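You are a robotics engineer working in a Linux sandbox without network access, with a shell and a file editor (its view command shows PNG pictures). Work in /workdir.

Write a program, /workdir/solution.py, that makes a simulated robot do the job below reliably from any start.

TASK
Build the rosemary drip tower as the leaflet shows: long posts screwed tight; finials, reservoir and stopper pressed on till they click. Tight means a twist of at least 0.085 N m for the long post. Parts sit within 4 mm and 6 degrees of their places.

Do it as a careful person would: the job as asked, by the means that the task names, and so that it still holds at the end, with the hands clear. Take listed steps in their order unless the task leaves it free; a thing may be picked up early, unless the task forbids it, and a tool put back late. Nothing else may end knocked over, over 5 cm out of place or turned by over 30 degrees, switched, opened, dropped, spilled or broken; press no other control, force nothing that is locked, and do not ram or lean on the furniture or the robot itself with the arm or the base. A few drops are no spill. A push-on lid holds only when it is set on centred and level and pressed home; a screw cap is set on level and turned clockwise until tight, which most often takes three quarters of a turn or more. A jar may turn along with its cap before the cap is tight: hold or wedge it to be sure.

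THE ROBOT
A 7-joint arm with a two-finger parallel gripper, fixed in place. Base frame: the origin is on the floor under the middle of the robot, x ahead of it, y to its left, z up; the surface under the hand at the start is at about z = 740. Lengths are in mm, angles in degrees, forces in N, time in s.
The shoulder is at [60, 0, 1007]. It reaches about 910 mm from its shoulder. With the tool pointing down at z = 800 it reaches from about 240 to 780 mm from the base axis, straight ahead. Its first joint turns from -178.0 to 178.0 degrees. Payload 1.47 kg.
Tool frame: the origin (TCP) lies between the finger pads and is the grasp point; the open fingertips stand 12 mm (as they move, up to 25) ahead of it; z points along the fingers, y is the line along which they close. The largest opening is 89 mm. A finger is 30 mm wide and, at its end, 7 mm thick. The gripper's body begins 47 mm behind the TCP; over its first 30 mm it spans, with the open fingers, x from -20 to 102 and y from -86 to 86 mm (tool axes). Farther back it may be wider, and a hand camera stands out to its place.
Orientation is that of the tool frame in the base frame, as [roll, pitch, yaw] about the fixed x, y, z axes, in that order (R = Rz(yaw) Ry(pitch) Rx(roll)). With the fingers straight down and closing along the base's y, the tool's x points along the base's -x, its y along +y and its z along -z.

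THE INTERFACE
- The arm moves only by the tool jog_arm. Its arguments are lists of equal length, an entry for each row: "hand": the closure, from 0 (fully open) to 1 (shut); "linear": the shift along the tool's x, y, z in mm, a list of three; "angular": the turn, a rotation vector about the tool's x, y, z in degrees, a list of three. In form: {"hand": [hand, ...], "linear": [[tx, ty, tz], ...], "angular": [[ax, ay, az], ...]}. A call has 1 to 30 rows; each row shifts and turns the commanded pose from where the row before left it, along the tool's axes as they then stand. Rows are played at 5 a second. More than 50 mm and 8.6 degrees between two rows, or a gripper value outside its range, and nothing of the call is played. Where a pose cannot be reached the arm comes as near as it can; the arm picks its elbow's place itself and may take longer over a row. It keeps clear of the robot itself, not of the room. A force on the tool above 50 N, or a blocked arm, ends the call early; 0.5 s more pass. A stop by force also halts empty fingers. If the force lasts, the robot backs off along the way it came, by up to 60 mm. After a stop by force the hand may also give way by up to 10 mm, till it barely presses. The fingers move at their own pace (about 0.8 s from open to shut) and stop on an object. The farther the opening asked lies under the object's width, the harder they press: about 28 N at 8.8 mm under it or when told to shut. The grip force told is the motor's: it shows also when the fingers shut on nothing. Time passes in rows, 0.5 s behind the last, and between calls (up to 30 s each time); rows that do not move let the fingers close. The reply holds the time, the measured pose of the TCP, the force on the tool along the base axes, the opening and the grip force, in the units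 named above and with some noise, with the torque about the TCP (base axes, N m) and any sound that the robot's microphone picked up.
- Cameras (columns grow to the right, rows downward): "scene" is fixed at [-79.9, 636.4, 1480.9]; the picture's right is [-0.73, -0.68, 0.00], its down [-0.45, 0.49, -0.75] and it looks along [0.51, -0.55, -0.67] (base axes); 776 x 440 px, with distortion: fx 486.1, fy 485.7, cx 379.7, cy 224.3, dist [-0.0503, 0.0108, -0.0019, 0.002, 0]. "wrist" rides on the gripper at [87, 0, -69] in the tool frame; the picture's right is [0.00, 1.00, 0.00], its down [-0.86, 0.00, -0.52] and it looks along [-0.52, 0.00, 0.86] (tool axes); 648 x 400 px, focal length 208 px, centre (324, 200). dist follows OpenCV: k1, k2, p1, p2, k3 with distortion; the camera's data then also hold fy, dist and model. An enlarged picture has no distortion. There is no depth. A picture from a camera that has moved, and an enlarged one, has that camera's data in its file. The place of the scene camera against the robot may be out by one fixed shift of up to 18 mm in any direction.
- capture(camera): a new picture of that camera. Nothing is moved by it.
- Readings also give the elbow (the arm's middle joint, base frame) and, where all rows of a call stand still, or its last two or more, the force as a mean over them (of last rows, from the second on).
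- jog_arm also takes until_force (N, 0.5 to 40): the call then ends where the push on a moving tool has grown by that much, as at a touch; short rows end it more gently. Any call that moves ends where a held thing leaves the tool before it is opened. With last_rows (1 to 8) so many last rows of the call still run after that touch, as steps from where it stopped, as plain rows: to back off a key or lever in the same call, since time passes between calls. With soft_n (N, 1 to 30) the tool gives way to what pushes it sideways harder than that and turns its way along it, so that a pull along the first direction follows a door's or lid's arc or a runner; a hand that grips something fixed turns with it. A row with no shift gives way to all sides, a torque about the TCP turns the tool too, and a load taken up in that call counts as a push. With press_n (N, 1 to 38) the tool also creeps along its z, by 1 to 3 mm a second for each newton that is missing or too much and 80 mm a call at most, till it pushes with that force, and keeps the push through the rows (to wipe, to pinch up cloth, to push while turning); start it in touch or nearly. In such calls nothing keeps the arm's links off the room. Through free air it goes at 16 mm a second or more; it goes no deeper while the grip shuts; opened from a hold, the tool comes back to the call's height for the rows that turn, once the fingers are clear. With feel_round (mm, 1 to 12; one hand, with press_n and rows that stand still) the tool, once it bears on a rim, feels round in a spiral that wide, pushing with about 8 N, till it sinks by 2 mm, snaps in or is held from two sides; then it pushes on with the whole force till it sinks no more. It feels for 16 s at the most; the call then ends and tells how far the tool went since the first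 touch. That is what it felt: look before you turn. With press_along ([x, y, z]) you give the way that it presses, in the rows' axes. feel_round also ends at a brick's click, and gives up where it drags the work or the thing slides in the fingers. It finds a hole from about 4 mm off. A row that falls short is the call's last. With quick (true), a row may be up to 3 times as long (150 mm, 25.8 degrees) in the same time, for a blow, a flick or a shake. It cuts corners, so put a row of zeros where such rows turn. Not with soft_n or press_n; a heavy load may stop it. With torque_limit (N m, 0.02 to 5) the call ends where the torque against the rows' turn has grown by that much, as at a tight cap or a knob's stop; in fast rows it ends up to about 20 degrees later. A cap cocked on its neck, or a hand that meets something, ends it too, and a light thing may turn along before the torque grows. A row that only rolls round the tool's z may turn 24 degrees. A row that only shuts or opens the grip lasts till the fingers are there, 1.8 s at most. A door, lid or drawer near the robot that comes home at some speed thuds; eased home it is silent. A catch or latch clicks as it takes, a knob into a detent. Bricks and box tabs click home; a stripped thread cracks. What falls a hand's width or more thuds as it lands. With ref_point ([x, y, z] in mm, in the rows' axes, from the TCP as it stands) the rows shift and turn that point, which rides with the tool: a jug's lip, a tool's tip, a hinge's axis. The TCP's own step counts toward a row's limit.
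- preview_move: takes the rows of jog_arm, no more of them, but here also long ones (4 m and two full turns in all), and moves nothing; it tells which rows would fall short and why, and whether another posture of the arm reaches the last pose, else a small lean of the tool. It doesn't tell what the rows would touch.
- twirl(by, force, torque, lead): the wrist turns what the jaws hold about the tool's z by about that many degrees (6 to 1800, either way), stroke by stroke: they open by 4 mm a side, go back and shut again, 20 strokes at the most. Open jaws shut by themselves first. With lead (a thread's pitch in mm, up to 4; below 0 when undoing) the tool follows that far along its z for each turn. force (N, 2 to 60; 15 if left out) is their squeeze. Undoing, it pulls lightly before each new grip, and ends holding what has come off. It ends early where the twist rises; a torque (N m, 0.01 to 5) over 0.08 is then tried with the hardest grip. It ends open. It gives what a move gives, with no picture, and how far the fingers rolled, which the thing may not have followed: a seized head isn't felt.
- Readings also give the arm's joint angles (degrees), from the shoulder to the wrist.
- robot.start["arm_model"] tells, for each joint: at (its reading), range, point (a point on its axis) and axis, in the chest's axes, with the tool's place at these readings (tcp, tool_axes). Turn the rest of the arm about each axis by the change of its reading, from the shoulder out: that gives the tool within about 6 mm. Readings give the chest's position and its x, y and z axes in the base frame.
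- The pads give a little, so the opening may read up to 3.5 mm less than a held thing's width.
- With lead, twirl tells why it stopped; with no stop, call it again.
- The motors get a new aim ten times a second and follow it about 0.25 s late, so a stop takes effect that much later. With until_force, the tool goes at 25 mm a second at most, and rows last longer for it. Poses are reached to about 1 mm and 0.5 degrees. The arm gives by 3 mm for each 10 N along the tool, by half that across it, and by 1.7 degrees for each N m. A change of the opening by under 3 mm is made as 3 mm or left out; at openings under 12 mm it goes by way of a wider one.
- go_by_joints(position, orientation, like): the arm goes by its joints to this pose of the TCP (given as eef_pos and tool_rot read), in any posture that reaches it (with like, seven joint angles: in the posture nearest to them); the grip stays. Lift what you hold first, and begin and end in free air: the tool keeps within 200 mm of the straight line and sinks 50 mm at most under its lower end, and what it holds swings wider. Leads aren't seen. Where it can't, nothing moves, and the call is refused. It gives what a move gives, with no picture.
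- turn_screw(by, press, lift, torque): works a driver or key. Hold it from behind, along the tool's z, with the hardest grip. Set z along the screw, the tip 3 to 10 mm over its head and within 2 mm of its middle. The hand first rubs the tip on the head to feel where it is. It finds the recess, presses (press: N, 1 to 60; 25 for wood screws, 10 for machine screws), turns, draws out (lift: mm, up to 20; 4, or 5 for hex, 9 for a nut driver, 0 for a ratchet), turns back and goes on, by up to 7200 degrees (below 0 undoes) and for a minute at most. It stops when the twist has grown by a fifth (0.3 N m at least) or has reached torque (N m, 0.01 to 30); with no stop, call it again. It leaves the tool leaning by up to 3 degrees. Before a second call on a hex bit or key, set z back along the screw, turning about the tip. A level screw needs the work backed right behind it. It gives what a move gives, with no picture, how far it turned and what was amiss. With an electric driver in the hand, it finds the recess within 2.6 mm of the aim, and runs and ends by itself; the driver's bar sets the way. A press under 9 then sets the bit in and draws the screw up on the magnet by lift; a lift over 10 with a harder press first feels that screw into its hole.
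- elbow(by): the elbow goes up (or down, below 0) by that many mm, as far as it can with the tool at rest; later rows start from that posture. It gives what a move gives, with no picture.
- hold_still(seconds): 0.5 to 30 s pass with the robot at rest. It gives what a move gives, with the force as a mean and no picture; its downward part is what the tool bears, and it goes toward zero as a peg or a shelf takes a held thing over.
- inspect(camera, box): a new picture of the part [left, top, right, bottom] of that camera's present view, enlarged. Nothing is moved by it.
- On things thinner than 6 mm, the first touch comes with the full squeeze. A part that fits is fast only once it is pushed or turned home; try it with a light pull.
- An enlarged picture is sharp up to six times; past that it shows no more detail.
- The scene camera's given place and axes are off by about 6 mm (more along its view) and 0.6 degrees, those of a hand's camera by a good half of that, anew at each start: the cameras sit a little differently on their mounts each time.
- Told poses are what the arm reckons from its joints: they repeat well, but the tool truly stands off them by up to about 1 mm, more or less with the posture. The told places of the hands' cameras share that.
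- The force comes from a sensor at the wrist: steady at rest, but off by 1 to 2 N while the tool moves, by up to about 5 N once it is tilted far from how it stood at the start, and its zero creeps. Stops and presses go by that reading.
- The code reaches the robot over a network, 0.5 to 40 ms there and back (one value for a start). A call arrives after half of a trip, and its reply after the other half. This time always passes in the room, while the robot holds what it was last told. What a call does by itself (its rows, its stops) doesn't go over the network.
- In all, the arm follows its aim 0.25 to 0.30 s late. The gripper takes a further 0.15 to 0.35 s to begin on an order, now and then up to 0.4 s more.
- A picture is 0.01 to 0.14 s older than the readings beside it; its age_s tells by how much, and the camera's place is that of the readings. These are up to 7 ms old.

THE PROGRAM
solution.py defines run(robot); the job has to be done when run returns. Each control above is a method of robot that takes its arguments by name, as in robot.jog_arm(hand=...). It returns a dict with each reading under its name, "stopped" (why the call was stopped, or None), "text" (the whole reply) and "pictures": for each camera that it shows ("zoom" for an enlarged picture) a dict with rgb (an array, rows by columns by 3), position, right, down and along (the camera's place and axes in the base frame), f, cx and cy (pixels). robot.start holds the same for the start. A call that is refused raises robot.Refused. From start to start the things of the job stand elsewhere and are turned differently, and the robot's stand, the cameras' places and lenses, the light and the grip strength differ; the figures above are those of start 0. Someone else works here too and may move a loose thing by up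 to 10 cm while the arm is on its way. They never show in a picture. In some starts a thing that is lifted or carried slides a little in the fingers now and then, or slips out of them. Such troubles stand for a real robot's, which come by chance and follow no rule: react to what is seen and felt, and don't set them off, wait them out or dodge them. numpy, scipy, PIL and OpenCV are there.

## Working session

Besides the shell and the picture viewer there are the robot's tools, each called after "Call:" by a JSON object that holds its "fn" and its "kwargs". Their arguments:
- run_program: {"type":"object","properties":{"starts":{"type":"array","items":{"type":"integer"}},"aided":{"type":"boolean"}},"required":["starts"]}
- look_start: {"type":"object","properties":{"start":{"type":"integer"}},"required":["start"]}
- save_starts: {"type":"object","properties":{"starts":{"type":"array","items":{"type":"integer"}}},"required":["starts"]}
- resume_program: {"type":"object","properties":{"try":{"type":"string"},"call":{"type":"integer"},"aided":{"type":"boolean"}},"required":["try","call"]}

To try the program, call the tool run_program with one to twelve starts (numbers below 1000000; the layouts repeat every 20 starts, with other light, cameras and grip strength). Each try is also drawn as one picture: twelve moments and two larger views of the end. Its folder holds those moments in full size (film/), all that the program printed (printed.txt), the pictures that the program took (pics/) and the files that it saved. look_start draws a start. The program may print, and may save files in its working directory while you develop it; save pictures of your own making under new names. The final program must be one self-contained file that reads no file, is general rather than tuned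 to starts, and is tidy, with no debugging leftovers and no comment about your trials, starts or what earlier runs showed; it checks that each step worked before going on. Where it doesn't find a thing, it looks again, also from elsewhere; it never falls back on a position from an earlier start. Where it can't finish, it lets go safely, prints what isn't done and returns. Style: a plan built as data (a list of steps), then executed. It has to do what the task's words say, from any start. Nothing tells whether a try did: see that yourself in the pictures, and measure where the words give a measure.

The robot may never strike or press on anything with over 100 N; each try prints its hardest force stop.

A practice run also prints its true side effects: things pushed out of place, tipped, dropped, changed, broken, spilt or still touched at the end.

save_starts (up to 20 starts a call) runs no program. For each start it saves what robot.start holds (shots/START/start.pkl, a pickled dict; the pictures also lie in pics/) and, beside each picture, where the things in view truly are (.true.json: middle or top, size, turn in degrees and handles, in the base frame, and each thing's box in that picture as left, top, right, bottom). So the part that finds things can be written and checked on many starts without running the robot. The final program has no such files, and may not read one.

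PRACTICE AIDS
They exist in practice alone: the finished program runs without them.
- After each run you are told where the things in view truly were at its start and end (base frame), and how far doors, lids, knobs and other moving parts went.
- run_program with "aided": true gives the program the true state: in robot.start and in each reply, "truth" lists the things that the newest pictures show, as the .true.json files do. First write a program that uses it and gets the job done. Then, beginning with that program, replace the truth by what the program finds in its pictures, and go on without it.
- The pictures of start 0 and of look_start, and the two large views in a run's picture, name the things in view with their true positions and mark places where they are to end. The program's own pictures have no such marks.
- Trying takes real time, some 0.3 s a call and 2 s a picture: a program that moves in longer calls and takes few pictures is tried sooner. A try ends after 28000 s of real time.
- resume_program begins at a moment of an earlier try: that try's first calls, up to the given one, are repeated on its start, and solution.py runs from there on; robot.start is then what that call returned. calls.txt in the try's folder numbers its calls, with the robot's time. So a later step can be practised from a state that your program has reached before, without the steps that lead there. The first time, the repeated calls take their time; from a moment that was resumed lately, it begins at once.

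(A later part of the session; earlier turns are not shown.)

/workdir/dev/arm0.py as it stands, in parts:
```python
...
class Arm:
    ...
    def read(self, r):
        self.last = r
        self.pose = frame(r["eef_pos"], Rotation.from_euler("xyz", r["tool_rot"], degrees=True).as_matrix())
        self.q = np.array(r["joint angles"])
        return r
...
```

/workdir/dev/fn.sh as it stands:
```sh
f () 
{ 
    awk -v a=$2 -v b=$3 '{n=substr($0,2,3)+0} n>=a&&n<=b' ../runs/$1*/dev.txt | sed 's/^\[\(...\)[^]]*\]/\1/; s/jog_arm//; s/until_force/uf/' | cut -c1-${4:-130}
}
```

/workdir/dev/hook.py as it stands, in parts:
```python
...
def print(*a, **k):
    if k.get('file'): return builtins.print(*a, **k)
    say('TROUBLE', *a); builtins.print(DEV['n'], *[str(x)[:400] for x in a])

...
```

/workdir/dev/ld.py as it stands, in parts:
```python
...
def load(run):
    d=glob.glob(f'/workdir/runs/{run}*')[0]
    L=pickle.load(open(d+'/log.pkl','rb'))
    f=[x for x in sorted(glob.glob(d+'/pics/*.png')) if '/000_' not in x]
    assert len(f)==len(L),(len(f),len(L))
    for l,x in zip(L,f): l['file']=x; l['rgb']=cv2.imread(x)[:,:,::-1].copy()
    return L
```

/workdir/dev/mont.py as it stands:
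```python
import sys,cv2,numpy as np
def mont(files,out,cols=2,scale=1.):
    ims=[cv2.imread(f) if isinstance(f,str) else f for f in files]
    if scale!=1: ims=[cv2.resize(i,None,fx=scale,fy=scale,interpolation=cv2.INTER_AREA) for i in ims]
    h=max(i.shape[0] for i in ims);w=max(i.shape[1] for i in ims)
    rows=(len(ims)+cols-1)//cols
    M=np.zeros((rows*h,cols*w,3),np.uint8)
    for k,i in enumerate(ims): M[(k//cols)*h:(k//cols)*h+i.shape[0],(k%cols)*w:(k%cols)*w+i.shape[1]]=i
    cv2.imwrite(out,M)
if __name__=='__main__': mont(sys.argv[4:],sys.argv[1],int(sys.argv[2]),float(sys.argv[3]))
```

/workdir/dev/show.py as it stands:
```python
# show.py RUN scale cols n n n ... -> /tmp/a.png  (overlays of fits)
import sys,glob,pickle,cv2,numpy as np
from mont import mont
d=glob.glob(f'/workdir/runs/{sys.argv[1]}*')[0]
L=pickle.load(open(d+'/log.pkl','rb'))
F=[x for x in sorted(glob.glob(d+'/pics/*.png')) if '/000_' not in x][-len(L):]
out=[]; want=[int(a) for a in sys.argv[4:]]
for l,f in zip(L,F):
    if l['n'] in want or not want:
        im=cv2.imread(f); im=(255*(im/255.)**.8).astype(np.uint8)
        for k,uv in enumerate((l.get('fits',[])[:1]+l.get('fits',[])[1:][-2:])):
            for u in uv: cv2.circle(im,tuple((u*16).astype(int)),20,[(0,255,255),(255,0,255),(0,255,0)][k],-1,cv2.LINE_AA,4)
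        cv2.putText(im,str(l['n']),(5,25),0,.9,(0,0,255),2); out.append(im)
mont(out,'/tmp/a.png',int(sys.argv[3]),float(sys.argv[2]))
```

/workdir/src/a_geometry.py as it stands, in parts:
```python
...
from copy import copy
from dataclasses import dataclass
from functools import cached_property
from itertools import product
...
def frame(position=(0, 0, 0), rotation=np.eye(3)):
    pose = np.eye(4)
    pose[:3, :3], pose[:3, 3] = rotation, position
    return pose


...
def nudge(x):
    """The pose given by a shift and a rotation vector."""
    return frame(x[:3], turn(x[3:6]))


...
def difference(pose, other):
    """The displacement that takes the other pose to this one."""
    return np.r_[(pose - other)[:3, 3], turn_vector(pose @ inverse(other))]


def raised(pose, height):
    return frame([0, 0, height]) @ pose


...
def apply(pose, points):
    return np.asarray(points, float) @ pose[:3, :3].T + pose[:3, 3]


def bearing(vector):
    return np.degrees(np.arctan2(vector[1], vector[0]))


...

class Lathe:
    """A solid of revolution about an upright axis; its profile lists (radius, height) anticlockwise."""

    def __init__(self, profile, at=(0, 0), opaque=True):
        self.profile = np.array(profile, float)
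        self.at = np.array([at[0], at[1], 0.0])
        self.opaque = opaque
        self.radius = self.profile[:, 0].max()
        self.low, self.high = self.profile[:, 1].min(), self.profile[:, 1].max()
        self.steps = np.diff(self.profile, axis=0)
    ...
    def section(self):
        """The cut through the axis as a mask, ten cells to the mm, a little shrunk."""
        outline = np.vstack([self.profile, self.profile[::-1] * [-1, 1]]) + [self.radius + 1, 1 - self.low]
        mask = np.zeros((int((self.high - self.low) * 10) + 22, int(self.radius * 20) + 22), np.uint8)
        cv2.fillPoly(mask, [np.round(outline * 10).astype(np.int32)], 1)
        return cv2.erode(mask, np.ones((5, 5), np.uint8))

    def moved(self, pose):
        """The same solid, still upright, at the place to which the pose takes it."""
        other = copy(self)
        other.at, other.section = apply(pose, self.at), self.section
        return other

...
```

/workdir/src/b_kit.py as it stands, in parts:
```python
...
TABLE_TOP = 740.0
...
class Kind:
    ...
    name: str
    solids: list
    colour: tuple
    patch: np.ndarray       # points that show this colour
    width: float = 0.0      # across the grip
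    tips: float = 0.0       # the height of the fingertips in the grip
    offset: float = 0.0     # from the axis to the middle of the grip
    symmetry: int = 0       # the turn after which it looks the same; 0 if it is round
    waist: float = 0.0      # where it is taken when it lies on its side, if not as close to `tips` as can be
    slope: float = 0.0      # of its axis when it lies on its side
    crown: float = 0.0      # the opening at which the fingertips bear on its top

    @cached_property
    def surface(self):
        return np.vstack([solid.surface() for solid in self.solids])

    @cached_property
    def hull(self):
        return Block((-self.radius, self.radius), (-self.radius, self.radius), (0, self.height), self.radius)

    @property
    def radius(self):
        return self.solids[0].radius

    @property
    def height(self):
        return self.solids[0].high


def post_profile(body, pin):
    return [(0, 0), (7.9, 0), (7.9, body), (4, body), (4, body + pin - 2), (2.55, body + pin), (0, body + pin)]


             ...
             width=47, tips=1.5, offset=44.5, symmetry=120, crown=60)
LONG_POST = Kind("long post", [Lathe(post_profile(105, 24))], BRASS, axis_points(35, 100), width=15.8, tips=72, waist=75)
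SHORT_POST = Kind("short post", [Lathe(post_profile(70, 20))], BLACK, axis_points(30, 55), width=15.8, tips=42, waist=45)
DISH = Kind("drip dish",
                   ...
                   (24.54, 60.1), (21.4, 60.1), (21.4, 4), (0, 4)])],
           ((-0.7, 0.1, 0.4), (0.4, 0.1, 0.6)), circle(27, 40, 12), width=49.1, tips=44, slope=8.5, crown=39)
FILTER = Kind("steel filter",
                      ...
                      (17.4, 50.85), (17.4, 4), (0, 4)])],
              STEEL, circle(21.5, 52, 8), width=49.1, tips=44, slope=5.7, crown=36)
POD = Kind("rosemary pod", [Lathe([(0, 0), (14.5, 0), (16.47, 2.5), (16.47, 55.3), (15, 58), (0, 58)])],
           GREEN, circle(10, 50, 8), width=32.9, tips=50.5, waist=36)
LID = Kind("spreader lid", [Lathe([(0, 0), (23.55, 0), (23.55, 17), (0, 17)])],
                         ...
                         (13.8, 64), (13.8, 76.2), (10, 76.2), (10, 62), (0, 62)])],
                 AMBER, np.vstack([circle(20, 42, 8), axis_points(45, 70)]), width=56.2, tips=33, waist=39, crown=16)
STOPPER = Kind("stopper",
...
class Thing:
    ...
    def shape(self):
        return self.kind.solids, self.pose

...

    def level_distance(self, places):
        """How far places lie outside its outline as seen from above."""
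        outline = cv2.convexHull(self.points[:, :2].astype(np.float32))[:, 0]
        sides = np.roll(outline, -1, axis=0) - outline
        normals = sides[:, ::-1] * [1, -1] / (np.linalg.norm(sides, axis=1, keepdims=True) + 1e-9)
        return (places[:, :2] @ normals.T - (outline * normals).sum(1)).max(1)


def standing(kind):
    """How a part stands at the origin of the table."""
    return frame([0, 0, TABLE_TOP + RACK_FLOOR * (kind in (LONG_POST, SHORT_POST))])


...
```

```bash
cd /workdir/dev && cat > t14.py <<'E'
# reconstruct commanded vs measured
import sys,glob,pickle,re
exec(''.join(open(f).read() for f in sorted(glob.glob('/workdir/src/*.py'))))
np.set_printoptions(suppress=True,linewidth=200,precision=1)
T=pickle.load(open(glob.glob(f'/workdir/runs/{sys.argv[1]}*')[0]+'/texts.pkl','rb'))
def val(t,k): return np.array(eval(re.search(k+r': (\[.*?\])',t)[1]))
aim=None
for n,name,kw,t in T:
    if name=='inspect': continue
    P=frame(val(t,'eef_pos'),Rotation.from_euler('xyz',val(t,'tool_rot'),degrees=True).as_matrix())
    if name=='go_by_joints': aim=frame(kw['position'],Rotation.from_euler('xyz',kw['orientation'],degrees=True).as_matrix())
    elif name=='jog_arm' and aim is not None:
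        for l,a in zip(kw['linear'],kw['angular']): aim=aim@nudge(np.r_[l,a])
    else: aim=P
    st='stopped' in t
    if int(sys.argv[2])<=n<=int(sys.argv[3]): print(n,'aim',aim[:3,3],'err',difference(P,aim),'F',val(t,'force'),'STOP' if st else '', val(t,'joint angles') if len(sys.argv)>4 else '')
    if st: aim=P
E
python3 t14.py 024_start0 165 197 j; python3 - <<'E'
import pickle
T=pickle.load(open('/workdir/runs/024_start0/texts.pkl','rb'))
print([t for n,_,_,t in T if n==170][0])
E
```

```text
165 aim [474.7  43.6 980.8] err [-0.1  0.8  0.2 -0.   0.3  0. ] F [-0.2  0.3 -0.6]  [  6.  -10.2   0.  125.6   0.2  65.    4.1]
168 aim [474.   43.6 977.4] err [-0.1 -0.1 -0.  -0.1  0.2  0.2] F [-0.5  0.3 -0.6]  [  6.  -10.2   0.  126.2   0.2  64.4   4. ]
169 aim [474.   43.6 948.6] err [-0.2 -0.  -0.1 -0.1  0.3  0.2] F [-0.2  0.5 -0.6]  [  5.9  -8.7   0.  129.5   0.2  59.6   3.9]
170 aim [474.   43.6 904.6] err [ 1.  -0.  35.6 -0.1 -0.2  0.2] F [ 1.8 -0.2  1.4] STOP [  5.9  -8.3   0.  130.6   0.2  57.6   4. ]
171 aim [474.   43.6 940.5] err [ 0.4 -0.   0.1 -0.1 -0.3  0.2] F [2.9 0.1 0.5]  [  5.9  -8.5   0.  130.8   0.2  57.5   4. ]
172 aim [474.8  43.4 946.5] err [-1.2  0.3 -0.9  0.   0.1  0.2] F [-0.4  0.1 -0.9]  [  5.9  -8.7   0.  130.    0.2  58.9   4. ]
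173 aim [474.8  43.4 904.6] err [ 0.2 -0.  35.2  0.   0.   0.2] F [0.8 0.3 0.4] STOP [  5.9  -8.1   0.  130.4   0.2  57.7   3.9]
174 aim [474.8  43.4 936.3] err [ 0.2 -0.   3.3  0.  -0.2 -0.3] F [ 2.2 -0.4  5.1]  [  5.8  -8.2   0.1 130.7   0.3  57.4   4.3]
175 aim [474.8  43.4 939.9] err [-0.3 -0.  -0.   0.  -0.1 -0.3] F [2.7 0.  0.2]  [  5.8  -8.3   0.1 130.6   0.3  57.6   4.3]
176 aim [475.6  43.2 945.9] err [-1.7 -0.  -0.3  0.   0.2 -0.3] F [-0.4  0.2 -0.9]  [  5.8  -8.5   0.  129.8   0.3  59.    4.3]
177 aim [475.6  43.2 904.6] err [-0.3 -0.1 34.8  0.  -0.1 -0.3] F [ 2.6  0.5 -0.1] STOP [  5.8  -8.1   0.  130.5   0.3  57.5   4.2]
178 aim [475.6  43.2 939.7] err [-1.   0.3  0.8  0.   0.  -0. ] F [0.4 0.9 0.9]  [  5.8  -8.2   0.1 130.4   0.3  57.9   4. ]
179 aim [476.4  43.3 945.7] err [-0.6  0.1  0.1  0.   0.   0.2] F [-0.5  0.5 -0.4]  [  5.8  -8.3   0.  129.6   0.3  58.8   3.8]
180 aim [476.4  43.3 904.6] err [ 0.   0.2 34.1  0.2 -0.1  0.2] F [0.1 0.  0.2] STOP [  5.8  -7.8   0.  130.4   0.5  57.4   3.6]
181 aim [476.4  43.3 935.2] err [0.1 0.1 3.5 0.  0.1 0.1] F [1.2 0.3 5. ]  [  5.8  -7.6   0.  130.1   0.3  57.8   3.8]
182 aim [476.2  43.2 933.1] err [0.7 0.2 5.3 0.  0.2 0.1] F [ 1.3 -0.1  7.3]  [  5.8  -7.6   0.  130.1   0.3  57.6   3.8]
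183 aim [475.7  43.1 931.6] err [ 1.7  0.   6.5  0.   0.1 -0.1] F [ 2.9 -0.1  8.9]  [  5.7  -7.6   0.  130.3   0.3  57.3   4.1]
184 aim [476.4  43.3 938.4] err [-0.4  0.2  0.5 -0.2 -0.2 -0.1] F [ 3.   0.7 -0.1]  [  5.8  -8.    0.2 130.5   0.   57.4   4.4]
185 aim [477.2  43.2 944.4] err [-2.1  0.2  0.3 -0.3  0.2 -0.2] F [-0.4  0.4 -0.7]  [  5.8  -8.2   0.2 129.6   0.   58.9   4.5]
186 aim [477.2  43.2 904.6] err [-0.8 -0.3 35.2 -0.3  0.2 -0.2] F [0.1 0.4 0.5] STOP [  5.7  -7.7   0.2 130.   -0.1  58.    4.5]
187 aim [477.2  43.2 936.3] err [ 0.3 -0.2  2.9 -0.4 -0.1  0.2] F [-1.5 -0.4  5.7]  [  5.8  -7.6   0.2 130.   -0.2  57.6   4.2]
188 aim [476.8  43.4 934.4] err [ 1.6  0.2  3.1 -0.2 -0.2  0.2] F [ 1.6 -1.6  6. ]  [  5.7  -7.3   0.  130.1   0.5  57.2   3.7]
189 aim [477.2  43.2 937.8] err [ 1.   0.3 -0.2  0.2 -0.2  0.1] F [ 2.5 -0.2 -0.1]  [  5.7  -7.5   0.  130.3   0.5  57.1   3.7]
190 aim [477.2  43.2 904.6] err [ 0.9  0.2 33.   0.3 -0.4  0.1] F [ 2.7 -0.1  0.2] STOP [  5.7  -7.7   0.  130.5   0.6  56.8   3.6]
191 aim [477.2  43.2 934.1] err [ 1.3  0.5  3.4  0.   0.  -0. ] F [3.5 1.3 3.9]  [  5.7  -7.2   0.1 130.    0.3  57.4   3.9]
192 aim [475.8  42.7 931.6] err [ 2.6  0.9  5.9  0.  -0.1 -0.1] F [4.  0.7 8.4]  [  5.7  -7.3   0.1 130.1   0.3  57.3   3.9]
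193 aim [474.6  42.3 930.1] err [ 3.6  1.2  7.4  0.2 -0.3 -0.1] F [ 5.4  0.3 11.3]  [  5.7  -7.5   0.1 130.4   0.4  57.    3.8]
194 aim [473.5  42.  928.6] err [ 4.4  1.4  9.   0.4 -0.9 -0.2] F [ 6.8  1.6 11.7]  [  5.7  -7.8   0.  130.7   0.5  56.6   3.8]
195 aim [477.2  43.2 937.9] err [ 0.2  0.2  0.4 -0.2  0.2 -0. ] F [2.5 0.6 0.8]  [  5.7  -7.4   0.2 129.9   0.1  57.8   4.2]
196 aim [477.2  43.2 937.9] err [-1.6  0.7 -0.8 -0.2  0.3 -0. ] F [-0.4  0.5  0.5]  [  5.7  -7.5   0.2 130.3   0.1  57.6   4.2]
197 aim [ 477.2   43.2 1007.7] err [-0.6  0.2 -0.6 -0.2  0.3 -0. ] F [-0.2  0.5  0.5]  [  5.7 -10.8   0.3 121.8   0.1  69.4   4.2]
clock: 535.2
eef_pos: [475.0, 43.6, 940.2]
tool_rot: [-179.9, -0.1, 1.9]
force: [1.8, -0.2, 1.4]
torque: [-0.02, -0.13, 0.01]
grip_width: 49.2
grasp_force: 27.4
joint angles: [5.9, -8.3, 0.0, 130.6, 0.2, 57.6, 4.0]
elbow: [69.9, 1.1, 1304.9]
joints allow a turn about the tool's z of: [170.0, -180.0]
chest position: [-0.0, 0.1, 1007.0]
chest axes: [[1.0, 0.0, 0.0], [0.0, 1.0, 0.0], [0.0, 0.0, 1.0]]
stopped in row 10: the force on the tool changed by as much as was asked; the commanded pose now lies on the row's line, as far along as the tool got
```

```bash
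cd /workdir/dev && python3 - <<'E'
import pickle,glob,re,collections
C=collections.Counter()
for d in glob.glob('/workdir/runs/02[0-9]*'):
    try: T=pickle.load(open(d+'/texts.pkl','rb'))
    except Exception: continue
    for n,name,kw,t in T:
        if name=='inspect': continue
        for l in t.split('\n'):
            if not re.match(r'(clock|eef_pos|tool_rot|force|torque|grip_width|grasp_force|joint angles|elbow|joints allow|chest|mean force|rolled)',l):
                C[(name,re.sub(r'-?[\d.]+','#',l)[:260])]+=1
for k,v in C.most_common(): print(v,k)
E
```

```text
232 ('jog_arm', "stopped in row #: the force on the tool changed by as much as was asked; the commanded pose now lies on the row's line, as far along as the tool got")
57 ('twirl', 'fingers rolled: #')
57 ('twirl', 'strokes: #')
36 ('jog_arm', 'heard: snap')
36 ('twirl', 'stopped: the twist at the wrist rose to the torque asked for')
4 ('jog_arm', 'stopped in row #: the held thing left the tool; the commanded pose is now the measured one')
3 ('jog_arm', 'the tool went since the first touch: [#, #, #]')
3 ('go_by_joints', 'stopped: the held thing left the tool; the commanded pose is now the measured one')
2 ('go_by_joints', 'heard: thud')
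1 ('jog_arm', 'stopped in row #: it sank and bears again, or is held from two sides; the commanded pose is now the measured one')
1 ('jog_arm', 'heard: thud')
```

```bash
cd /workdir/dev && . ./fn.sh; f 024_start1 208 250 170; python3 show.py 024_start1 0.5 3 211 219 227 231 234 237
```

```text
208    1  [448.9, 407.5, 981.2] F [-0.7, 0.3, -0.1] w 63.2   
209   go_by_joints 0  [284.4, 341.5, 871.2] F [-0.7, 0.0, -0.2] w 63.2   [ 46  -4  10 138   1  46  -4]
210   go_by_joints 0  [284.4, 341.7, 840.4] F [-0.6, 0.2, -0.1] w 63.2   [ 46   0  11 140   0  40  -3]
211    fit fit_loose found 0.88 shift [-0.31 -0.31 -0.27] turn [0. 0. 0.]
212    1  [284.3, 341.3, 825.7] F [-0.7, 0.2, -0.1] w 63.2   
213    4 {'uf': 8} [284.1, 341.2, 806.3] F [-0.6, 0.2, 0.0] w 63.2   
214    1  [284.0, 341.2, 806.3] F [-0.7, 0.2, 0.0] w 47.2   
215    3  [283.5, 340.8, 840.5] F [-0.6, 0.2, -0.6] w 47.2   
216   go_by_joints 0  [283.9, 341.4, 972.4] F [-0.8, 0.3, -0.7] w 47.2   [ 56 -12   1 128   0  64  -3]
217   go_by_joints 0  [450.6, 406.4, 993.2] F [-0.8, 0.4, -0.1] w 7.2 the held thing left the tool; the commanded pose is now the measured one  [49 17 -3 91  1 72  4]
217 TROUBLE steel filter: the steel filter slipped from the fingers
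218    2  [450.3, 406.3, 992.9] F [-1.0, 0.4, -0.2] w 0.0   
219    2 {'uf': 25} [450.0, 406.4, 1012.8] F [-0.9, 0.1, -0.2] w 0.0   
220    fit locate_tower found 0.77 shift [-0.18 -0.08 -0.43] turn [ 0.    0.   -0.03]
220    fit best found 0.51 shift [ 0.03 -0.01 -0.81] turn [ 0.36 -0.15  0.  ]
221   go_by_joints 0  [449.8, 407.2, 965.7] F [-0.3, 0.2, 5.7] w 0.0   [45 18  2 94 -1 68  2]
222    1  [450.0, 407.8, 969.2] F [-0.8, 0.6, 4.0] w 36.0   
223    1  [449.3, 409.5, 959.0] F [-2.5, 0.9, 13.2] w 38.9   
224    2 {'uf': 6.0} [448.1, 410.4, 949.4] F [-1.5, 1.8, 3.4] w 35.6 stopped in row 2: the held thing left the tool; the commanded pose is now t  
224 short 11.4
225    4  [448.4, 411.4, 951.7] F [-1.3, 1.5, 3.6] w 35.3 stopped in row 1: the held thing left the tool; the commanded pose is now t  
226    2  [447.7, 407.3, 953.1] F [-1.7, 1.7, 4.7] w 35.6   
227    2  [448.2, 405.7, 966.2] F [-1.6, 0.0, 1.8] w 34.0   
228    1  [449.0, 406.1, 967.6] F [-0.4, 0.0, 3.3] w 50.0   
229    fit locate_tower found 0.57 shift [ 0.38 -0.58 -0.33] turn [0.   0.   0.72]
229    fit best found 0.22 shift [ 0.3  -0.36 -0.04] turn [0.12 0.35 0.  ]
229    fit best found 0.16 shift [-0.26  0.01  0.1 ] turn [-0.03 -0.29  0.  ]
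230    1  [448.4, 406.2, 965.1] F [-0.8, -0.1, 0.3] w 88.7  {'heard': 'thud'} 
231   go_by_joints 0  [439.2, 338.7, 979.6] F [-0.7, -0.1, 0.2] w 88.7   [ 34  -2   3 121  15  49 -53]
233   go_by_joints 0  [381.9, 393.2, 980.1] F [-0.6, -0.3, 0.2] w 88.7   [ 40  -2  15 121 -14  49  52]
234 TROUBLE steel filter: the steel filter doesn't show on its seat
235    2  [382.1, 393.1, 980.3] F [-0.6, -0.3, 0.1] w 88.7   
236    2 {'uf': 25} [381.8, 392.9, 999.9] F [-0.7, -0.1, -0.1] w 88.7   
237   go_by_joints 0  [398.1, 352.6, 978.4] F [-0.9, 0.0, 0.0] w 88.7   [ 46  -8   0 129   0  42   0]
239   go_by_joints 0  [377.4, 424.1, 978.4] F [-0.7, -0.3, -0.2] w 88.7   [ 58   7   2 109 -19  60  82]
241   go_by_joints 0  [534.1, 250.4, 1030.5] F [-1.0, -0.1, 0.0] w 88.7   [ 40   3  -9 106  -9  61  40]
242   go_by_joints 0  [597.6, 22.4, 1088.3] F [-1.0, -0.1, -0.4] w 88.7   [ 24  -2 -21 105  -1  60   1]
244   go_by_joints 0  [448.5, 152.4, 1088.9] F [-0.9, -0.4, 0.0] w 88.7   [ 21 -26   0 127   0  62   0]
246   go_by_joints 0  [313.2, 279.7, 1088.7] F [-0.7, -0.3, -0.2] w 88.7   [ 47 -34   1 133   1  64  -1]
248   go_by_joints 0  [186.8, 418.9, 1088.1] F [-0.8, -0.1, -0.1] w 88.7   [ 71 -21   2 123   1  61  -1]
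250   go_by_joints 0  [54.3, 570.3, 1088.3] F [-1.1, -0.5, -0.5] w 88.7   [84  5  7 97 -1 62  1]
```

View /tmp/a.png

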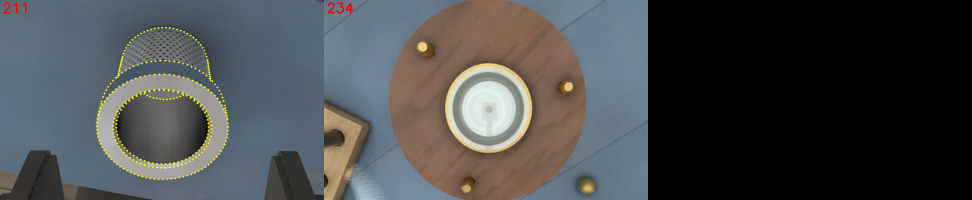

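```bash
cd /workdir/dev && python3 show.py 024_start1 0.5 3 220 229 232 238 240 243; cp /tmp/a.png /tmp/b.png; python3 show.py 024_start1 0.4 4 243 245 247 249 251 253 255 257 259 261 263 265 267 269 271 273 275 277 279;  . ./fn.sh; f 024_start1 250 290 120
```

```text
250   go_by_joints 0  [54.3, 570.3, 1088.3] F [-1.1, -0.5, -0.5] w 88.7   [84  5  7 97 -1 62  1]
252   go_by_joints 0  [213.3, 709.2, 1074.5] F [-0.7, -0.2, 0.1] w 88.7   [76 34  3 62 -2 60  0]
254   go_by_joints 0  [360.7, 605.5, 1088.8] F [-0.8, -0.2, 0.0] w 88.7   [64 28 -1 64  1 70  0]
256   go_by_joints 0  [496.5, 463.4, 1089.0] F [-1.0, -0.1, 0.1] w 88.7   [46 18  0 79  0 66  0]
258   go_by_joints 0  [636.5, 328.2, 1088.3] F [-0.7, -0.2, -0.1] w 88.7   [30 25  0 69  0 69  0]
260   go_by_joints 0  [737.9, 178.7, 1074.8] F [-0.4, -0.6, -0.3] w 88.7   [15 26  0 73  0 56  0]
262   go_by_joints 0  [415.9, 451.7, 1107.8] F [-0.6, 0.0, 0.1] w 88.7   [49  2  3 98  0 59  1]
263   go_by_joints 0  [74.5, 436.4, 1088.3] F [-0.6, -0.1, -0.1] w 88.7   [ 85 -22   2 124   1  61  -1]
265   go_by_joints 0  [256.9, 222.2, 1088.3] F [-0.7, -0.1, -0.2] w 88.7   [ 47 -50   1 142   1  71  -1]
267   go_by_joints 0  [464.2, 39.5, 1088.3] F [-0.7, -0.2, 0.0] w 88.7   [  6 -28   0 128   0  62   0]
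269   go_by_joints 0  [721.3, 69.1, 1073.5] F [-0.8, -0.4, -0.3] w 88.7   [ 6 18  0 85  0 52  0]
271   go_by_joints 0  [624.5, 203.1, 1088.2] F [-0.6, -0.2, -0.1] w 88.7   [20 10  0 90  0 63  0]
273   go_by_joints 0  [487.0, 331.3, 1088.1] F [-0.9, 0.1, 0.0] w 88.7   [ 28  -2   9 104   0  60   0]
275   go_by_joints 0  [364.5, 456.2, 1087.8] F [-0.7, -0.2, 0.0] w 88.7   [ 37   0  19 102   0  60   0]
277   go_by_joints 0  [236.6, 595.4, 1087.9] F [-0.5, -0.2, -0.3] w 88.7   [72 15  2 84 -1 64  0]
279   go_by_joints 0  [101.6, 693.4, 1073.4] F [-0.7, -0.3, -0.3] w 88.7   [85 25  2 76 -1 55  1]
280 TROUBLE FAILED no steel filter can be found
281    2  [103.0, 693.1, 1073.7] F [-0.9, -0.1, -0.5] w 88.7   
282    2 {'uf': 25} [102.9, 692.9, 1093.5] F [-0.8, 0.0, 0.0] w 88.7   
283   go_by_joints 0  [102.9, 693.0, 1123.4] F [-0.7, -0.2, -0.2] w 88.7   [85 26  3 65 -2 64  1]
```

View /tmp/b.png

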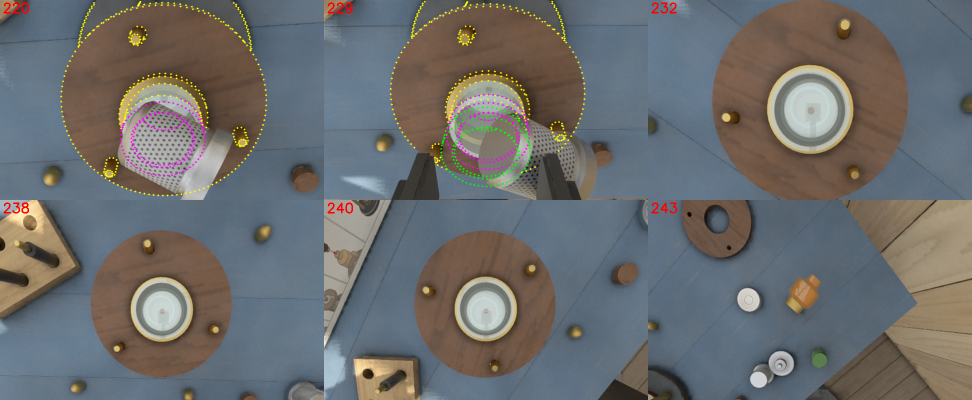

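View /tmp/a.png

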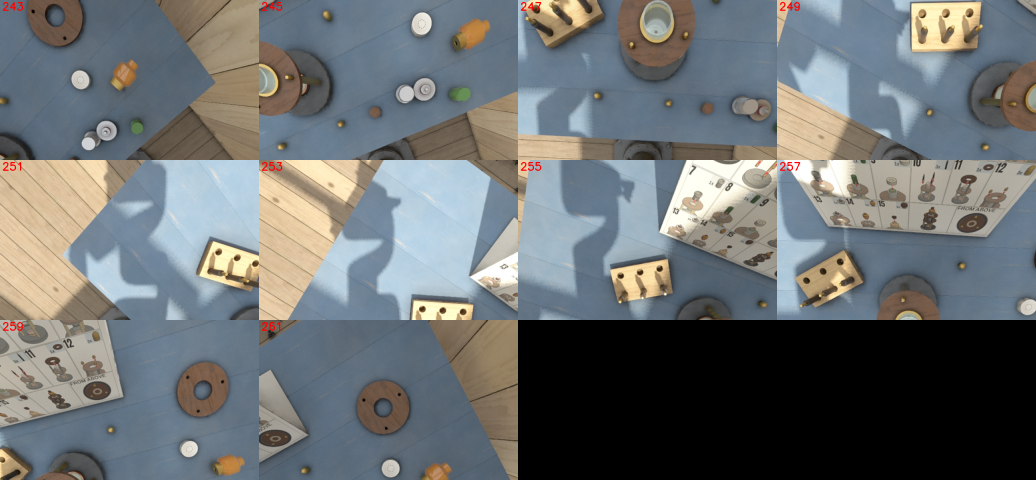

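```bash
cd /workdir/dev
cat > t14.py <<'E'
# reconstruct commanded vs measured
import sys,glob,pickle,re
exec(''.join(open(f).read() for f in sorted(glob.glob('/workdir/src/*.py'))))
np.set_printoptions(suppress=True,linewidth=200,precision=1)
T=pickle.load(open(glob.glob(f'/workdir/runs/{sys.argv[1]}*')[0]+'/texts.pkl','rb'))
def val(t,k): return np.array(eval(re.search(k+r': (\[.*?\])',t)[1]))
aim=None
for n,name,kw,t in T:
    if name=='inspect': continue
    P=frame(val(t,'eef_pos'),Rotation.from_euler('xyz',val(t,'tool_rot'),degrees=True).as_matrix())
    if name=='go_by_joints': aim=frame(kw['position'],Rotation.from_euler('xyz',kw['orientation'],degrees=True).as_matrix())
    elif name=='jog_arm' and aim is not None:
        for l,a in zip(kw['linear'],kw['angular']): aim=aim@nudge(np.r_[l,a])
    else: aim=P
    st='stopped' in t
    if "row's line" in t: aim[2,3]=P[2,3]
    if int(sys.argv[2])<=n<=int(sys.argv[3]): print(n,'aim',aim[:3,3],'err',difference(P,aim)[:3],'F',val(t,'force'),'M',val(t,'torque')*100,'STOP' if st else '')
    if st and "row's line" not in t: aim=P
E
python3 t14.py 024_start0 168 190; echo; python3 t14.py 024_start9 178 191; echo;  python3 t14.py 024_start9 230 242
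```

```text
168 aim [474.   43.6 977.4] err [-0.1 -0.1 -0. ] F [-0.5  0.3 -0.6] M [-5. -7.  0.] 
169 aim [474.   43.6 948.6] err [-0.2 -0.  -0.1] F [-0.2  0.5 -0.6] M [-9. -1.  0.] 
170 aim [474.   43.6 940.2] err [ 1. -0.  0.] F [ 1.8 -0.2  1.4] M [ -2. -13.   1.] STOP
171 aim [473.   43.6 940.5] err [ 1.4 -0.   0.1] F [2.9 0.1 0.5] M [ -6. -17.   0.] 
172 aim [473.8  43.5 946.5] err [-0.2  0.2 -0.9] F [-0.4  0.1 -0.9] M [-2. -4.  0.] 
173 aim [473.7  43.5 939.8] err [ 1.3 -0.1  0. ] F [0.8 0.3 0.4] M [-3. -9. -1.] STOP
174 aim [473.5  43.6 936.3] err [ 1.5 -0.2  3.3] F [ 2.2 -0.4  5.1] M [-3. -7. -1.] 
175 aim [473.5  43.6 939.9] err [ 1.  -0.2 -0. ] F [2.7 0.  0.2] M [  0. -22.   0.] 
176 aim [474.3  43.3 945.9] err [-0.4 -0.1 -0.3] F [-0.4  0.2 -0.9] M [-4. -4.  0.] 
177 aim [474.1  43.4 939.4] err [ 1.2 -0.3  0. ] F [ 2.6  0.5 -0.1] M [ -4. -20.   2.] STOP
178 aim [474.4  43.5 939.7] err [ 0.2 -0.   0.8] F [0.4 0.9 0.9] M [-7. -7.  0.] 
179 aim [475.2  43.6 945.7] err [ 0.6 -0.2  0.1] F [-0.5  0.5 -0.4] M [-9. -6.  0.] 
180 aim [475.1  43.6 938.7] err [ 1.3 -0.1  0. ] F [0.1 0.  0.2] M [-2. -3.  0.] STOP
181 aim [475.   43.4 935.2] err [1.5 0.  3.5] F [1.2 0.3 5. ] M [-2. -2.  0.] 
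182 aim [474.9  43.3 933.1] err [2.  0.1 5.3] F [ 1.3 -0.1  7.3] M [-2.  7.  0.] 
183 aim [474.3  43.2 931.6] err [ 3.1 -0.1  6.5] F [ 2.9 -0.1  8.9] M [ 1.  0. 10.] 
184 aim [475.   43.4 938.4] err [1.  0.1 0.5] F [ 3.   0.7 -0.1] M [ -2. -22.   3.] 
185 aim [475.9  43.3 944.4] err [-0.8  0.1  0.3] F [-0.4  0.4 -0.7] M [-7. -4.  0.] 
186 aim [475.6  43.2 939.8] err [ 0.8 -0.3  0. ] F [0.1 0.4 0.5] M [-7. -1.  1.] STOP
187 aim [476.4  43.5 936.3] err [ 1.1 -0.5  2.9] F [-1.5 -0.4  5.7] M [-31.  12.   0.] 
188 aim [476.   43.7 934.4] err [ 2.4 -0.1  3.1] F [ 1.6 -1.6  6. ] M [-14.   2.   4.] 
189 aim [476.4  43.5 937.8] err [ 1.8 -0.  -0.2] F [ 2.5 -0.2 -0.1] M [ -8. -23.   1.] 
190 aim [476.3  43.6 937.6] err [ 1.8 -0.2  0. ] F [ 2.7 -0.1  0.2] M [ -7. -19.   1.] STOP

179 aim [325.5 373.9 936.5] err [ 0.3 -0.2 -0.7] F [ 0.   0.5 -0.9] M [-9. -3. -2.] 
180 aim [325.5 373.9 921.5] err [ 0.1 -0.1  0.2] F [ 0.1  0.1 -0.6] M [-4. -3. -1.] 
181 aim [325.5 373.9 915.3] err [ 0.5 -0.2  0. ] F [0.4 0.1 0.3] M [-5. -2.  3.] STOP
182 aim [325.1 374.1 911.8] err [ 0.8 -0.4  3.4] F [ 1.5 -2.7  4.6] M [-11.  27.  29.] 
183 aim [325.1 374.1 915.5] err [ 0.5 -0.5  0.1] F [ 1.5 -1.8  0.8] M [-7. -2. 25.] 
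184 aim [325.4 373.3 921.5] err [-0.4  0.4 -0.1] F [ 0.   0.3 -0.5] M [-6. -4. -1.] 
185 aim [325.4 373.3 921.5] err [-0.3  0.5 -0.1] F [ 0.1  0.1 -0.4] M [-2. -3. -1.] 
186 aim [325.5 373.5 916. ] err [-0.2  0.5  0. ] F [ 0.6  0.2 -0.1] M [-10.  -2.   3.] STOP
187 aim [326.1 372.6 912.5] err [ 0.2 -0.1  0.4] F [1.8 1.6 1.1] M [-1. -7. 10.] 
188 aim [325.7 373.3 909.2] err [ 0.5 -0.5  1.1] F [2.4 1.3 0.8] M [ -5. -13.   7.] 
189 aim [326.1 372.6 910.6] err [ 0.1  0.2 -0.3] F [ 1.3  1.3 -1.5] M [-2. -8.  4.] 
190 aim [326.2 372.6 893.3] err [ 0.2 -0.1  0. ] F [-0.3  0.   0.4] M [-7. -1.  0.] STOP
191 aim [325.7 373.3 893.6] err [ 0.8 -0.7  0.6] F [ 2.1 -0.1  0.5] M [ 15. -19.  18.] 

230 aim [284.8 394.3 974.6] err [-0.2 -0.7 -0.5] F [ 0.1  0.1 -0.1] M [-2.  1. -2.] 
231 aim [284.8 394.3 966.4] err [0.4 0.  0. ] F [-0.3 -0.2  0.5] M [ 1. -3. -1.] STOP
232 aim [284.3 394.3 962.9] err [0.5 0.4 3.7] F [-0.3 -1.2  5.1] M [ 4.  6. -1.] 
233 aim [284.3 393.8 960.7] err [1.2 0.9 5.7] F [ 0.5 -1.5  8.9] M [ 0. 10.  0.] 
234 aim [283.6 393.4 959.2] err [1.9 1.3 7.1] F [ 1.3 -1.3 10.2] M [2. 9. 0.] 
235 aim [282.9 393.  957.7] err [2.4 1.4 8.2] F [ 2.2 -0.1 10.8] M [10.  4. -2.] 
236 aim [284.3 394.3 966.2] err [ 0.5 -0.3 -0.2] F [ 1.4 -0.1  0.3] M [-3. -8. -2.] 
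237 aim [285.1 394.2 972.2] err [-0.1 -0.3 -0. ] F [-0.3 -0.3 -0.5] M [ 4. -6. -1.] 
238 aim [285.3 394.1 965.4] err [0.1 0.3 0. ] F [-0.3  0.1 -0.2] M [-2. -6. -1.] STOP
239 aim [285.4 393.9 961.9] err [0.2 0.4 1.1] F [ 0.2 -0.2  1.5] M [-2. -3. -1.] 
240 aim [285.4 393.9 963.3] err [-0.1  0.1 -0.1] F [-0.2 -0.3 -0.7] M [ 3. -4. -2.] 
241 aim [285.4 393.9 928.5] err [0.3 0.6 0. ] F [-0.3 -0.2  0.8] M [  2. -10.  -1.] STOP
242 aim [285.3 393.6 928.8] err [ 0.3  0.1 -0. ] F [-0.3  0.8  0.4] M [ 3. -8.  2.] 
```

```bash
cd /workdir/dev && python3 brief.py 023_start5 | cut -c1-150; grep -n "fit_loose" ../runs/024_start2/dev.txt | cut -c1-60 | sed -n 7,14p; python3 - <<'E'
import glob,pickle,cv2,numpy as np
from mont import mont
d=glob.glob('/workdir/runs/024_start2*')[0]
L=pickle.load(open(d+'/log.pkl','rb'))
F=[x for x in sorted(glob.glob(d+'/pics/*.png')) if '/000_' not in x][-len(L):]
out=[cv2.imread(f) for l,f in zip(L,F) if 227<=l['n']<=264]
mont(out,'/tmp/a.png',4,.4)
E
```

```text
# 023_start5
46 prepared:
84 long post 1: c0.1/0 P.71 H.50 !55 LOAD True [-2.6  0.6  5.6 -0.2  1.8 -0. ]! T.60 H.78 T.62 s-1.7 T.53 check_seat.68 check_seat.44 P.66 s0.7 tw1050
100 long post 2: c0.0/0 P.72 H.73 T.65 s3.6 tw1050 tw10* T.53 check_seat.70
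116 long post 3: c0.0/0 P.73 H.68 T.62 s3.8 tw1050 tw10* T.54 check_seat.56 check_seat.57
134 drip dish: c7.0/5 P.86 H.69 T.55 s-0.5 T.41 check_seat.87
151 carafe: c0.4/5 P.84 H.88 !144 LOAD True [ 1.6  0.5 -0.2 -0.1  0.1 -0. ]! T.67 s-0.7 T.55 check_seat.73
169 lower shelf: c0.1/0 P.86 H.75 T.58 s0.3 T.56 check_seat.86 check_seat.87
186 infusion cup: c0.0/0 P.87 H.89 T.78 s0.6 T.76 check_seat.88 check_seat.88
204 steel filter: c0.1/0 P.81 H.87 T.80 s0.3 T.78 check_seat.86 check_seat.86
236 rosemary pod: c2.2/17 P.79 H.77 T.79 s1.1 T.78 check_seat.76 check_seat.77 s0.9 T.76 check_seat.75 check_seat.75
256 spreader lid: c0.0/0 P.95 H.84 !249 LOAD True [ 1.6  0.2 -0.2 -0.  -0.4 -0. ]! T.78 s0.5 T.81 check_seat.90 check_seat.90
276 short post 1: c0.0/0 P.85 H.64 !267 LOAD True [-2.5  0.2  4.8 -0.1  2.1 -0. ]! T.81 H.69 T.77 s-4.3 T.78 check_seat.81 check_seat.78
293 short post 2: c0.0/0 P.84 H.70 T.76 s-0.2 T.72 check_seat.66
312 short post 3: c0.1/0 P.79 H.64 !303 LOAD True [-2.5  0.6  4.9 -0.2  1.9 -0.1]! T.73 H.73 T.70 s-4.4 T.65 check_seat.67 check_seat.62
332 upper shelf: c0.1/0 P.85 H.80 T.64 s0.0 T.70 check_seat.83
399 finial 1: c1.6/0 P.62 H.61 !343 LOAD True [ 3.3  0.  -2.8  0.  -0.   0. ]! T.76 s13.1 <347 [-0.7, 0.2, 9.0]{'the tool went since the first touch':
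462 finial 2: c1.6/0 P.74 H.35 !410 LOAD False [ 0.  0.  0. -0.  0. -0.]! !410 finial 2: the finial doesn't show in the hand! H.47 H.78 s0.3 c1.6/0 P.
498 finial 3: c1.6/0 P.61 H.73 T.71 s1.8 T.66 check_seat.53 check_seat.49 s0.1 snap23 T.67 check_seat.53
518 drip valve: c0.1/0 P.81 H.75 T.67 s0.5 T.65 check_seat.77
578 reservoir: c22.5/55 c17.0/55 P.76 H.64 !529 REFUSED go_by_joints it found no way there; nothing moved! H.63 s0.3 c0.0/0 P.78 H.82 T.76 s1.2 T.67 c
613 stopper: c0.0/0 P.75 H.71 T.78 s1.0 T.75 check_seat.85 check_seat.86 s-1.3 snap19 T.75 check_seat.92 check_seat.91
.. 
215:[155  475.9    49]    fit fit_loose found 0.93 shift [-0
234:[172  506.7    52]    fit fit_loose found 0.80 shift [-0
265:[192  538.1    54]    fit fit_loose found 0.85 shift [-0
292:[211  564.8    55]    fit fit_loose found 0.85 shift [0.
319:[230  590.9    57]    fit fit_loose found 0.78 shift [ 0
347:[249  619.0    59]    fit fit_loose found 0.98 shift [-0
374:[268  643.9    62]    fit fit_loose found 0.90 shift [0.
401:[287  669.8    63]    fit fit_loose found 0.89 shift [-0
```

View /tmp/a.png

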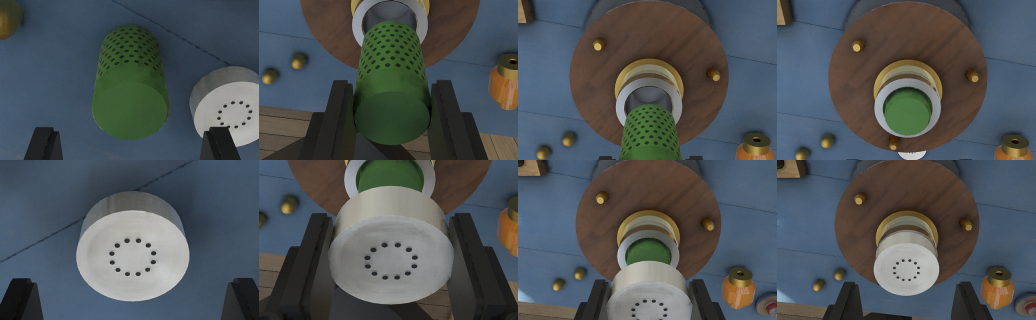

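```bash
cd /workdir && cp -r src dev/src_ctx3 && python3 - <<'E'
import re
def sub(path, old, new, count=1):
    s=open(path).read()
    assert s.count(old)>=1, (path, old)
    if count==1: assert s.count(old)==1, (path, old, s.count(old))
    open(path,'w').write(s.replace(old,new))
def between(path, a, b, new):
    s=open(path).read(); i=s.index(a); j=s.index(b,i) if b else len(s)
    open(path,'w').write(s[:i]+new+s[j:])
A,B,C,D,E_,F,G=['src/'+n for n in 'a_geometry.py b_kit.py c_vision.py d_arm.py e_room.py f_eyes.py g_work.py'.split()]
sub(A,'from dataclasses import dataclass\n','from dataclasses import dataclass, replace\n')
sub(A,'''class Lathe:
''','''def cube(radius, step):
    """Shifts that fill a cube."""
    ticks = np.arange(-int(radius / step), int(radius / step) + 1) * step
    return np.stack(np.meshgrid(ticks, ticks, ticks), -1).reshape(-1, 3)


class Lathe:
''')
sub(A,'''    def moved(self, pose):
''','''    @cached_property
    def balance(self):
        """The height of the centre of mass."""
        weights = self.section @ np.abs(np.arange(self.section.shape[1]) / 10 - self.radius - 1)
        return weights @ (np.arange(len(weights)) / 10 + self.low - 1) / weights.sum()

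    def outer_radii(self, heights):
        rows = self.section[((heights + 1 - self.low) * 10).astype(int)]
        return self.radius + 1.2 - rows.argmax(1) / 10

    def resting_tilts(self):
        """The tilts of the axis at which the solid can rest on a level top, least first."""
        outline = np.vstack([self.profile, self.profile * [-1, 1]]) - [0, self.balance]
        hull = cv2.convexHull(outline.astype(np.float32))[:, 0]
        sides = [(a, b, (b - a) / np.linalg.norm(b - a)) for a, b in zip(hull, np.roll(hull, -1, axis=0))]
        return sorted({round(abs(bearing(along))) for a, b, along in sides
                       if a @ along < -1 and b @ along > 1 and np.linalg.norm(b - a) > 6})

    def moved(self, pose):
''')
# kit
sub(B,'''    waist: float = 0.0      # where it is taken when it lies on its side, if not as close to `tips` as can be
    slope: float = 0.0      # of its axis when it lies on its side
''','')
sub(B,', waist=75',''); sub(B,', waist=45',''); sub(B,' slope=8.5,',''); sub(B,' slope=5.7,',''); sub(B,', waist=36',''); sub(B,' waist=39,','')
sub(B,'''    @property
    def radius(self):''','''    @cached_property
    def rests(self):
        """The poses in which it rests with its middle over the origin of the table, the most upright first."""
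        poses = [self.tilted(angle) for angle in self.solids[0].resting_tilts() if not (self.symmetry and angle)]
        return [raised(pose, TABLE_TOP - apply(pose, self.surface)[:, 2].min()) for pose in poses]

    def tilted(self, angle):
        """Its pose with its middle at the origin and its axis tilted toward x."""
        return nudge([0, 0, 0, 0, angle, 0]) @ frame([0, 0, -self.height / 2])

    @property
    def size(self):
        """The radius of the ball that holds it."""
        return np.hypot(self.radius, self.height / 2)

    @property
    def radius(self):''')
between(B,'''    @property
    def lift(self):''','    def level_distance','')
between(B,'\n\ndef standing(kind):',None,'\n\n')
E
tail -n 32 src/b_kit.py | head -8; cd dev; python3 - <<'E'
exec(''.join(open('/workdir/src/'+f).read() for f in ['a_geometry.py','b_kit.py']))
for k in [v for v in list(globals().values()) if isinstance(v,Kind)][:-2]:
    print(k.name, '%.1f'%k.solids[0].balance, k.solids[0].resting_tilts(), k.solids[0].outer_radii(np.array([0.5,5,k.height-.6])))
E
grep -n "RACK_FLOOR\|LEAFLET_SLOPE" ../src/*.py
```

```text
                          np.linspace([203, 6, 0], [203, 200, 0], 8)]))
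RACK = Kind("rack", [Block((-82, 82), (-54, 54), (0, 30))], WALNUT, np.zeros((1, 3)))
LEAFLET_SLOPE = 60.0
RACK_FLOOR = 6.0


@dataclass(eq=False)
class Thing:
tower base 10.9 [0, 90, 180] [82.9 82.9 82.4]
ring shelf 5.0 [0, 90, 180] [68.05 68.05 68.05]
long post 55.8 [0, 90] [7.9 7.9 2.8]
short post 37.8 [0, 90] [7.9 7.9 2.8]
drip dish 4.6 [0, 90, 180] [27.77 29.07 29.07]
carafe 26.5 [0, 90, 180] [22.4 24.8 18.1]
infusion cup 27.2 [0, 82, 180] [21.75 24.55 24.55]
steel filter 27.4 [0, 84, 180] [18.26 20.66 24.56]
rosemary pod 29.0 [0, 90, 180] [14.67 16.47 15.17]
spreader lid 8.5 [0, 90, 180] [23.55 23.55 23.55]
finial 9.5 [0, 90] [8.9 8.9 2.4]
drip valve 11.8 [0, 133, 180] [22.57 24.57  3.97]
reservoir 35.5 [0, 90, 180] [18.9 18.9 13.8]
stopper 15.4 [0, 59, 90, 174] [7.75 9.65 4.15]
../src/b_kit.py:124:LEAFLET_SLOPE = 60.0
../src/b_kit.py:125:RACK_FLOOR = 6.0
../src/c_vision.py:241:        pose = foot @ nudge([0, 0, 3.5, LEAFLET_SLOPE, 0, 0])
```

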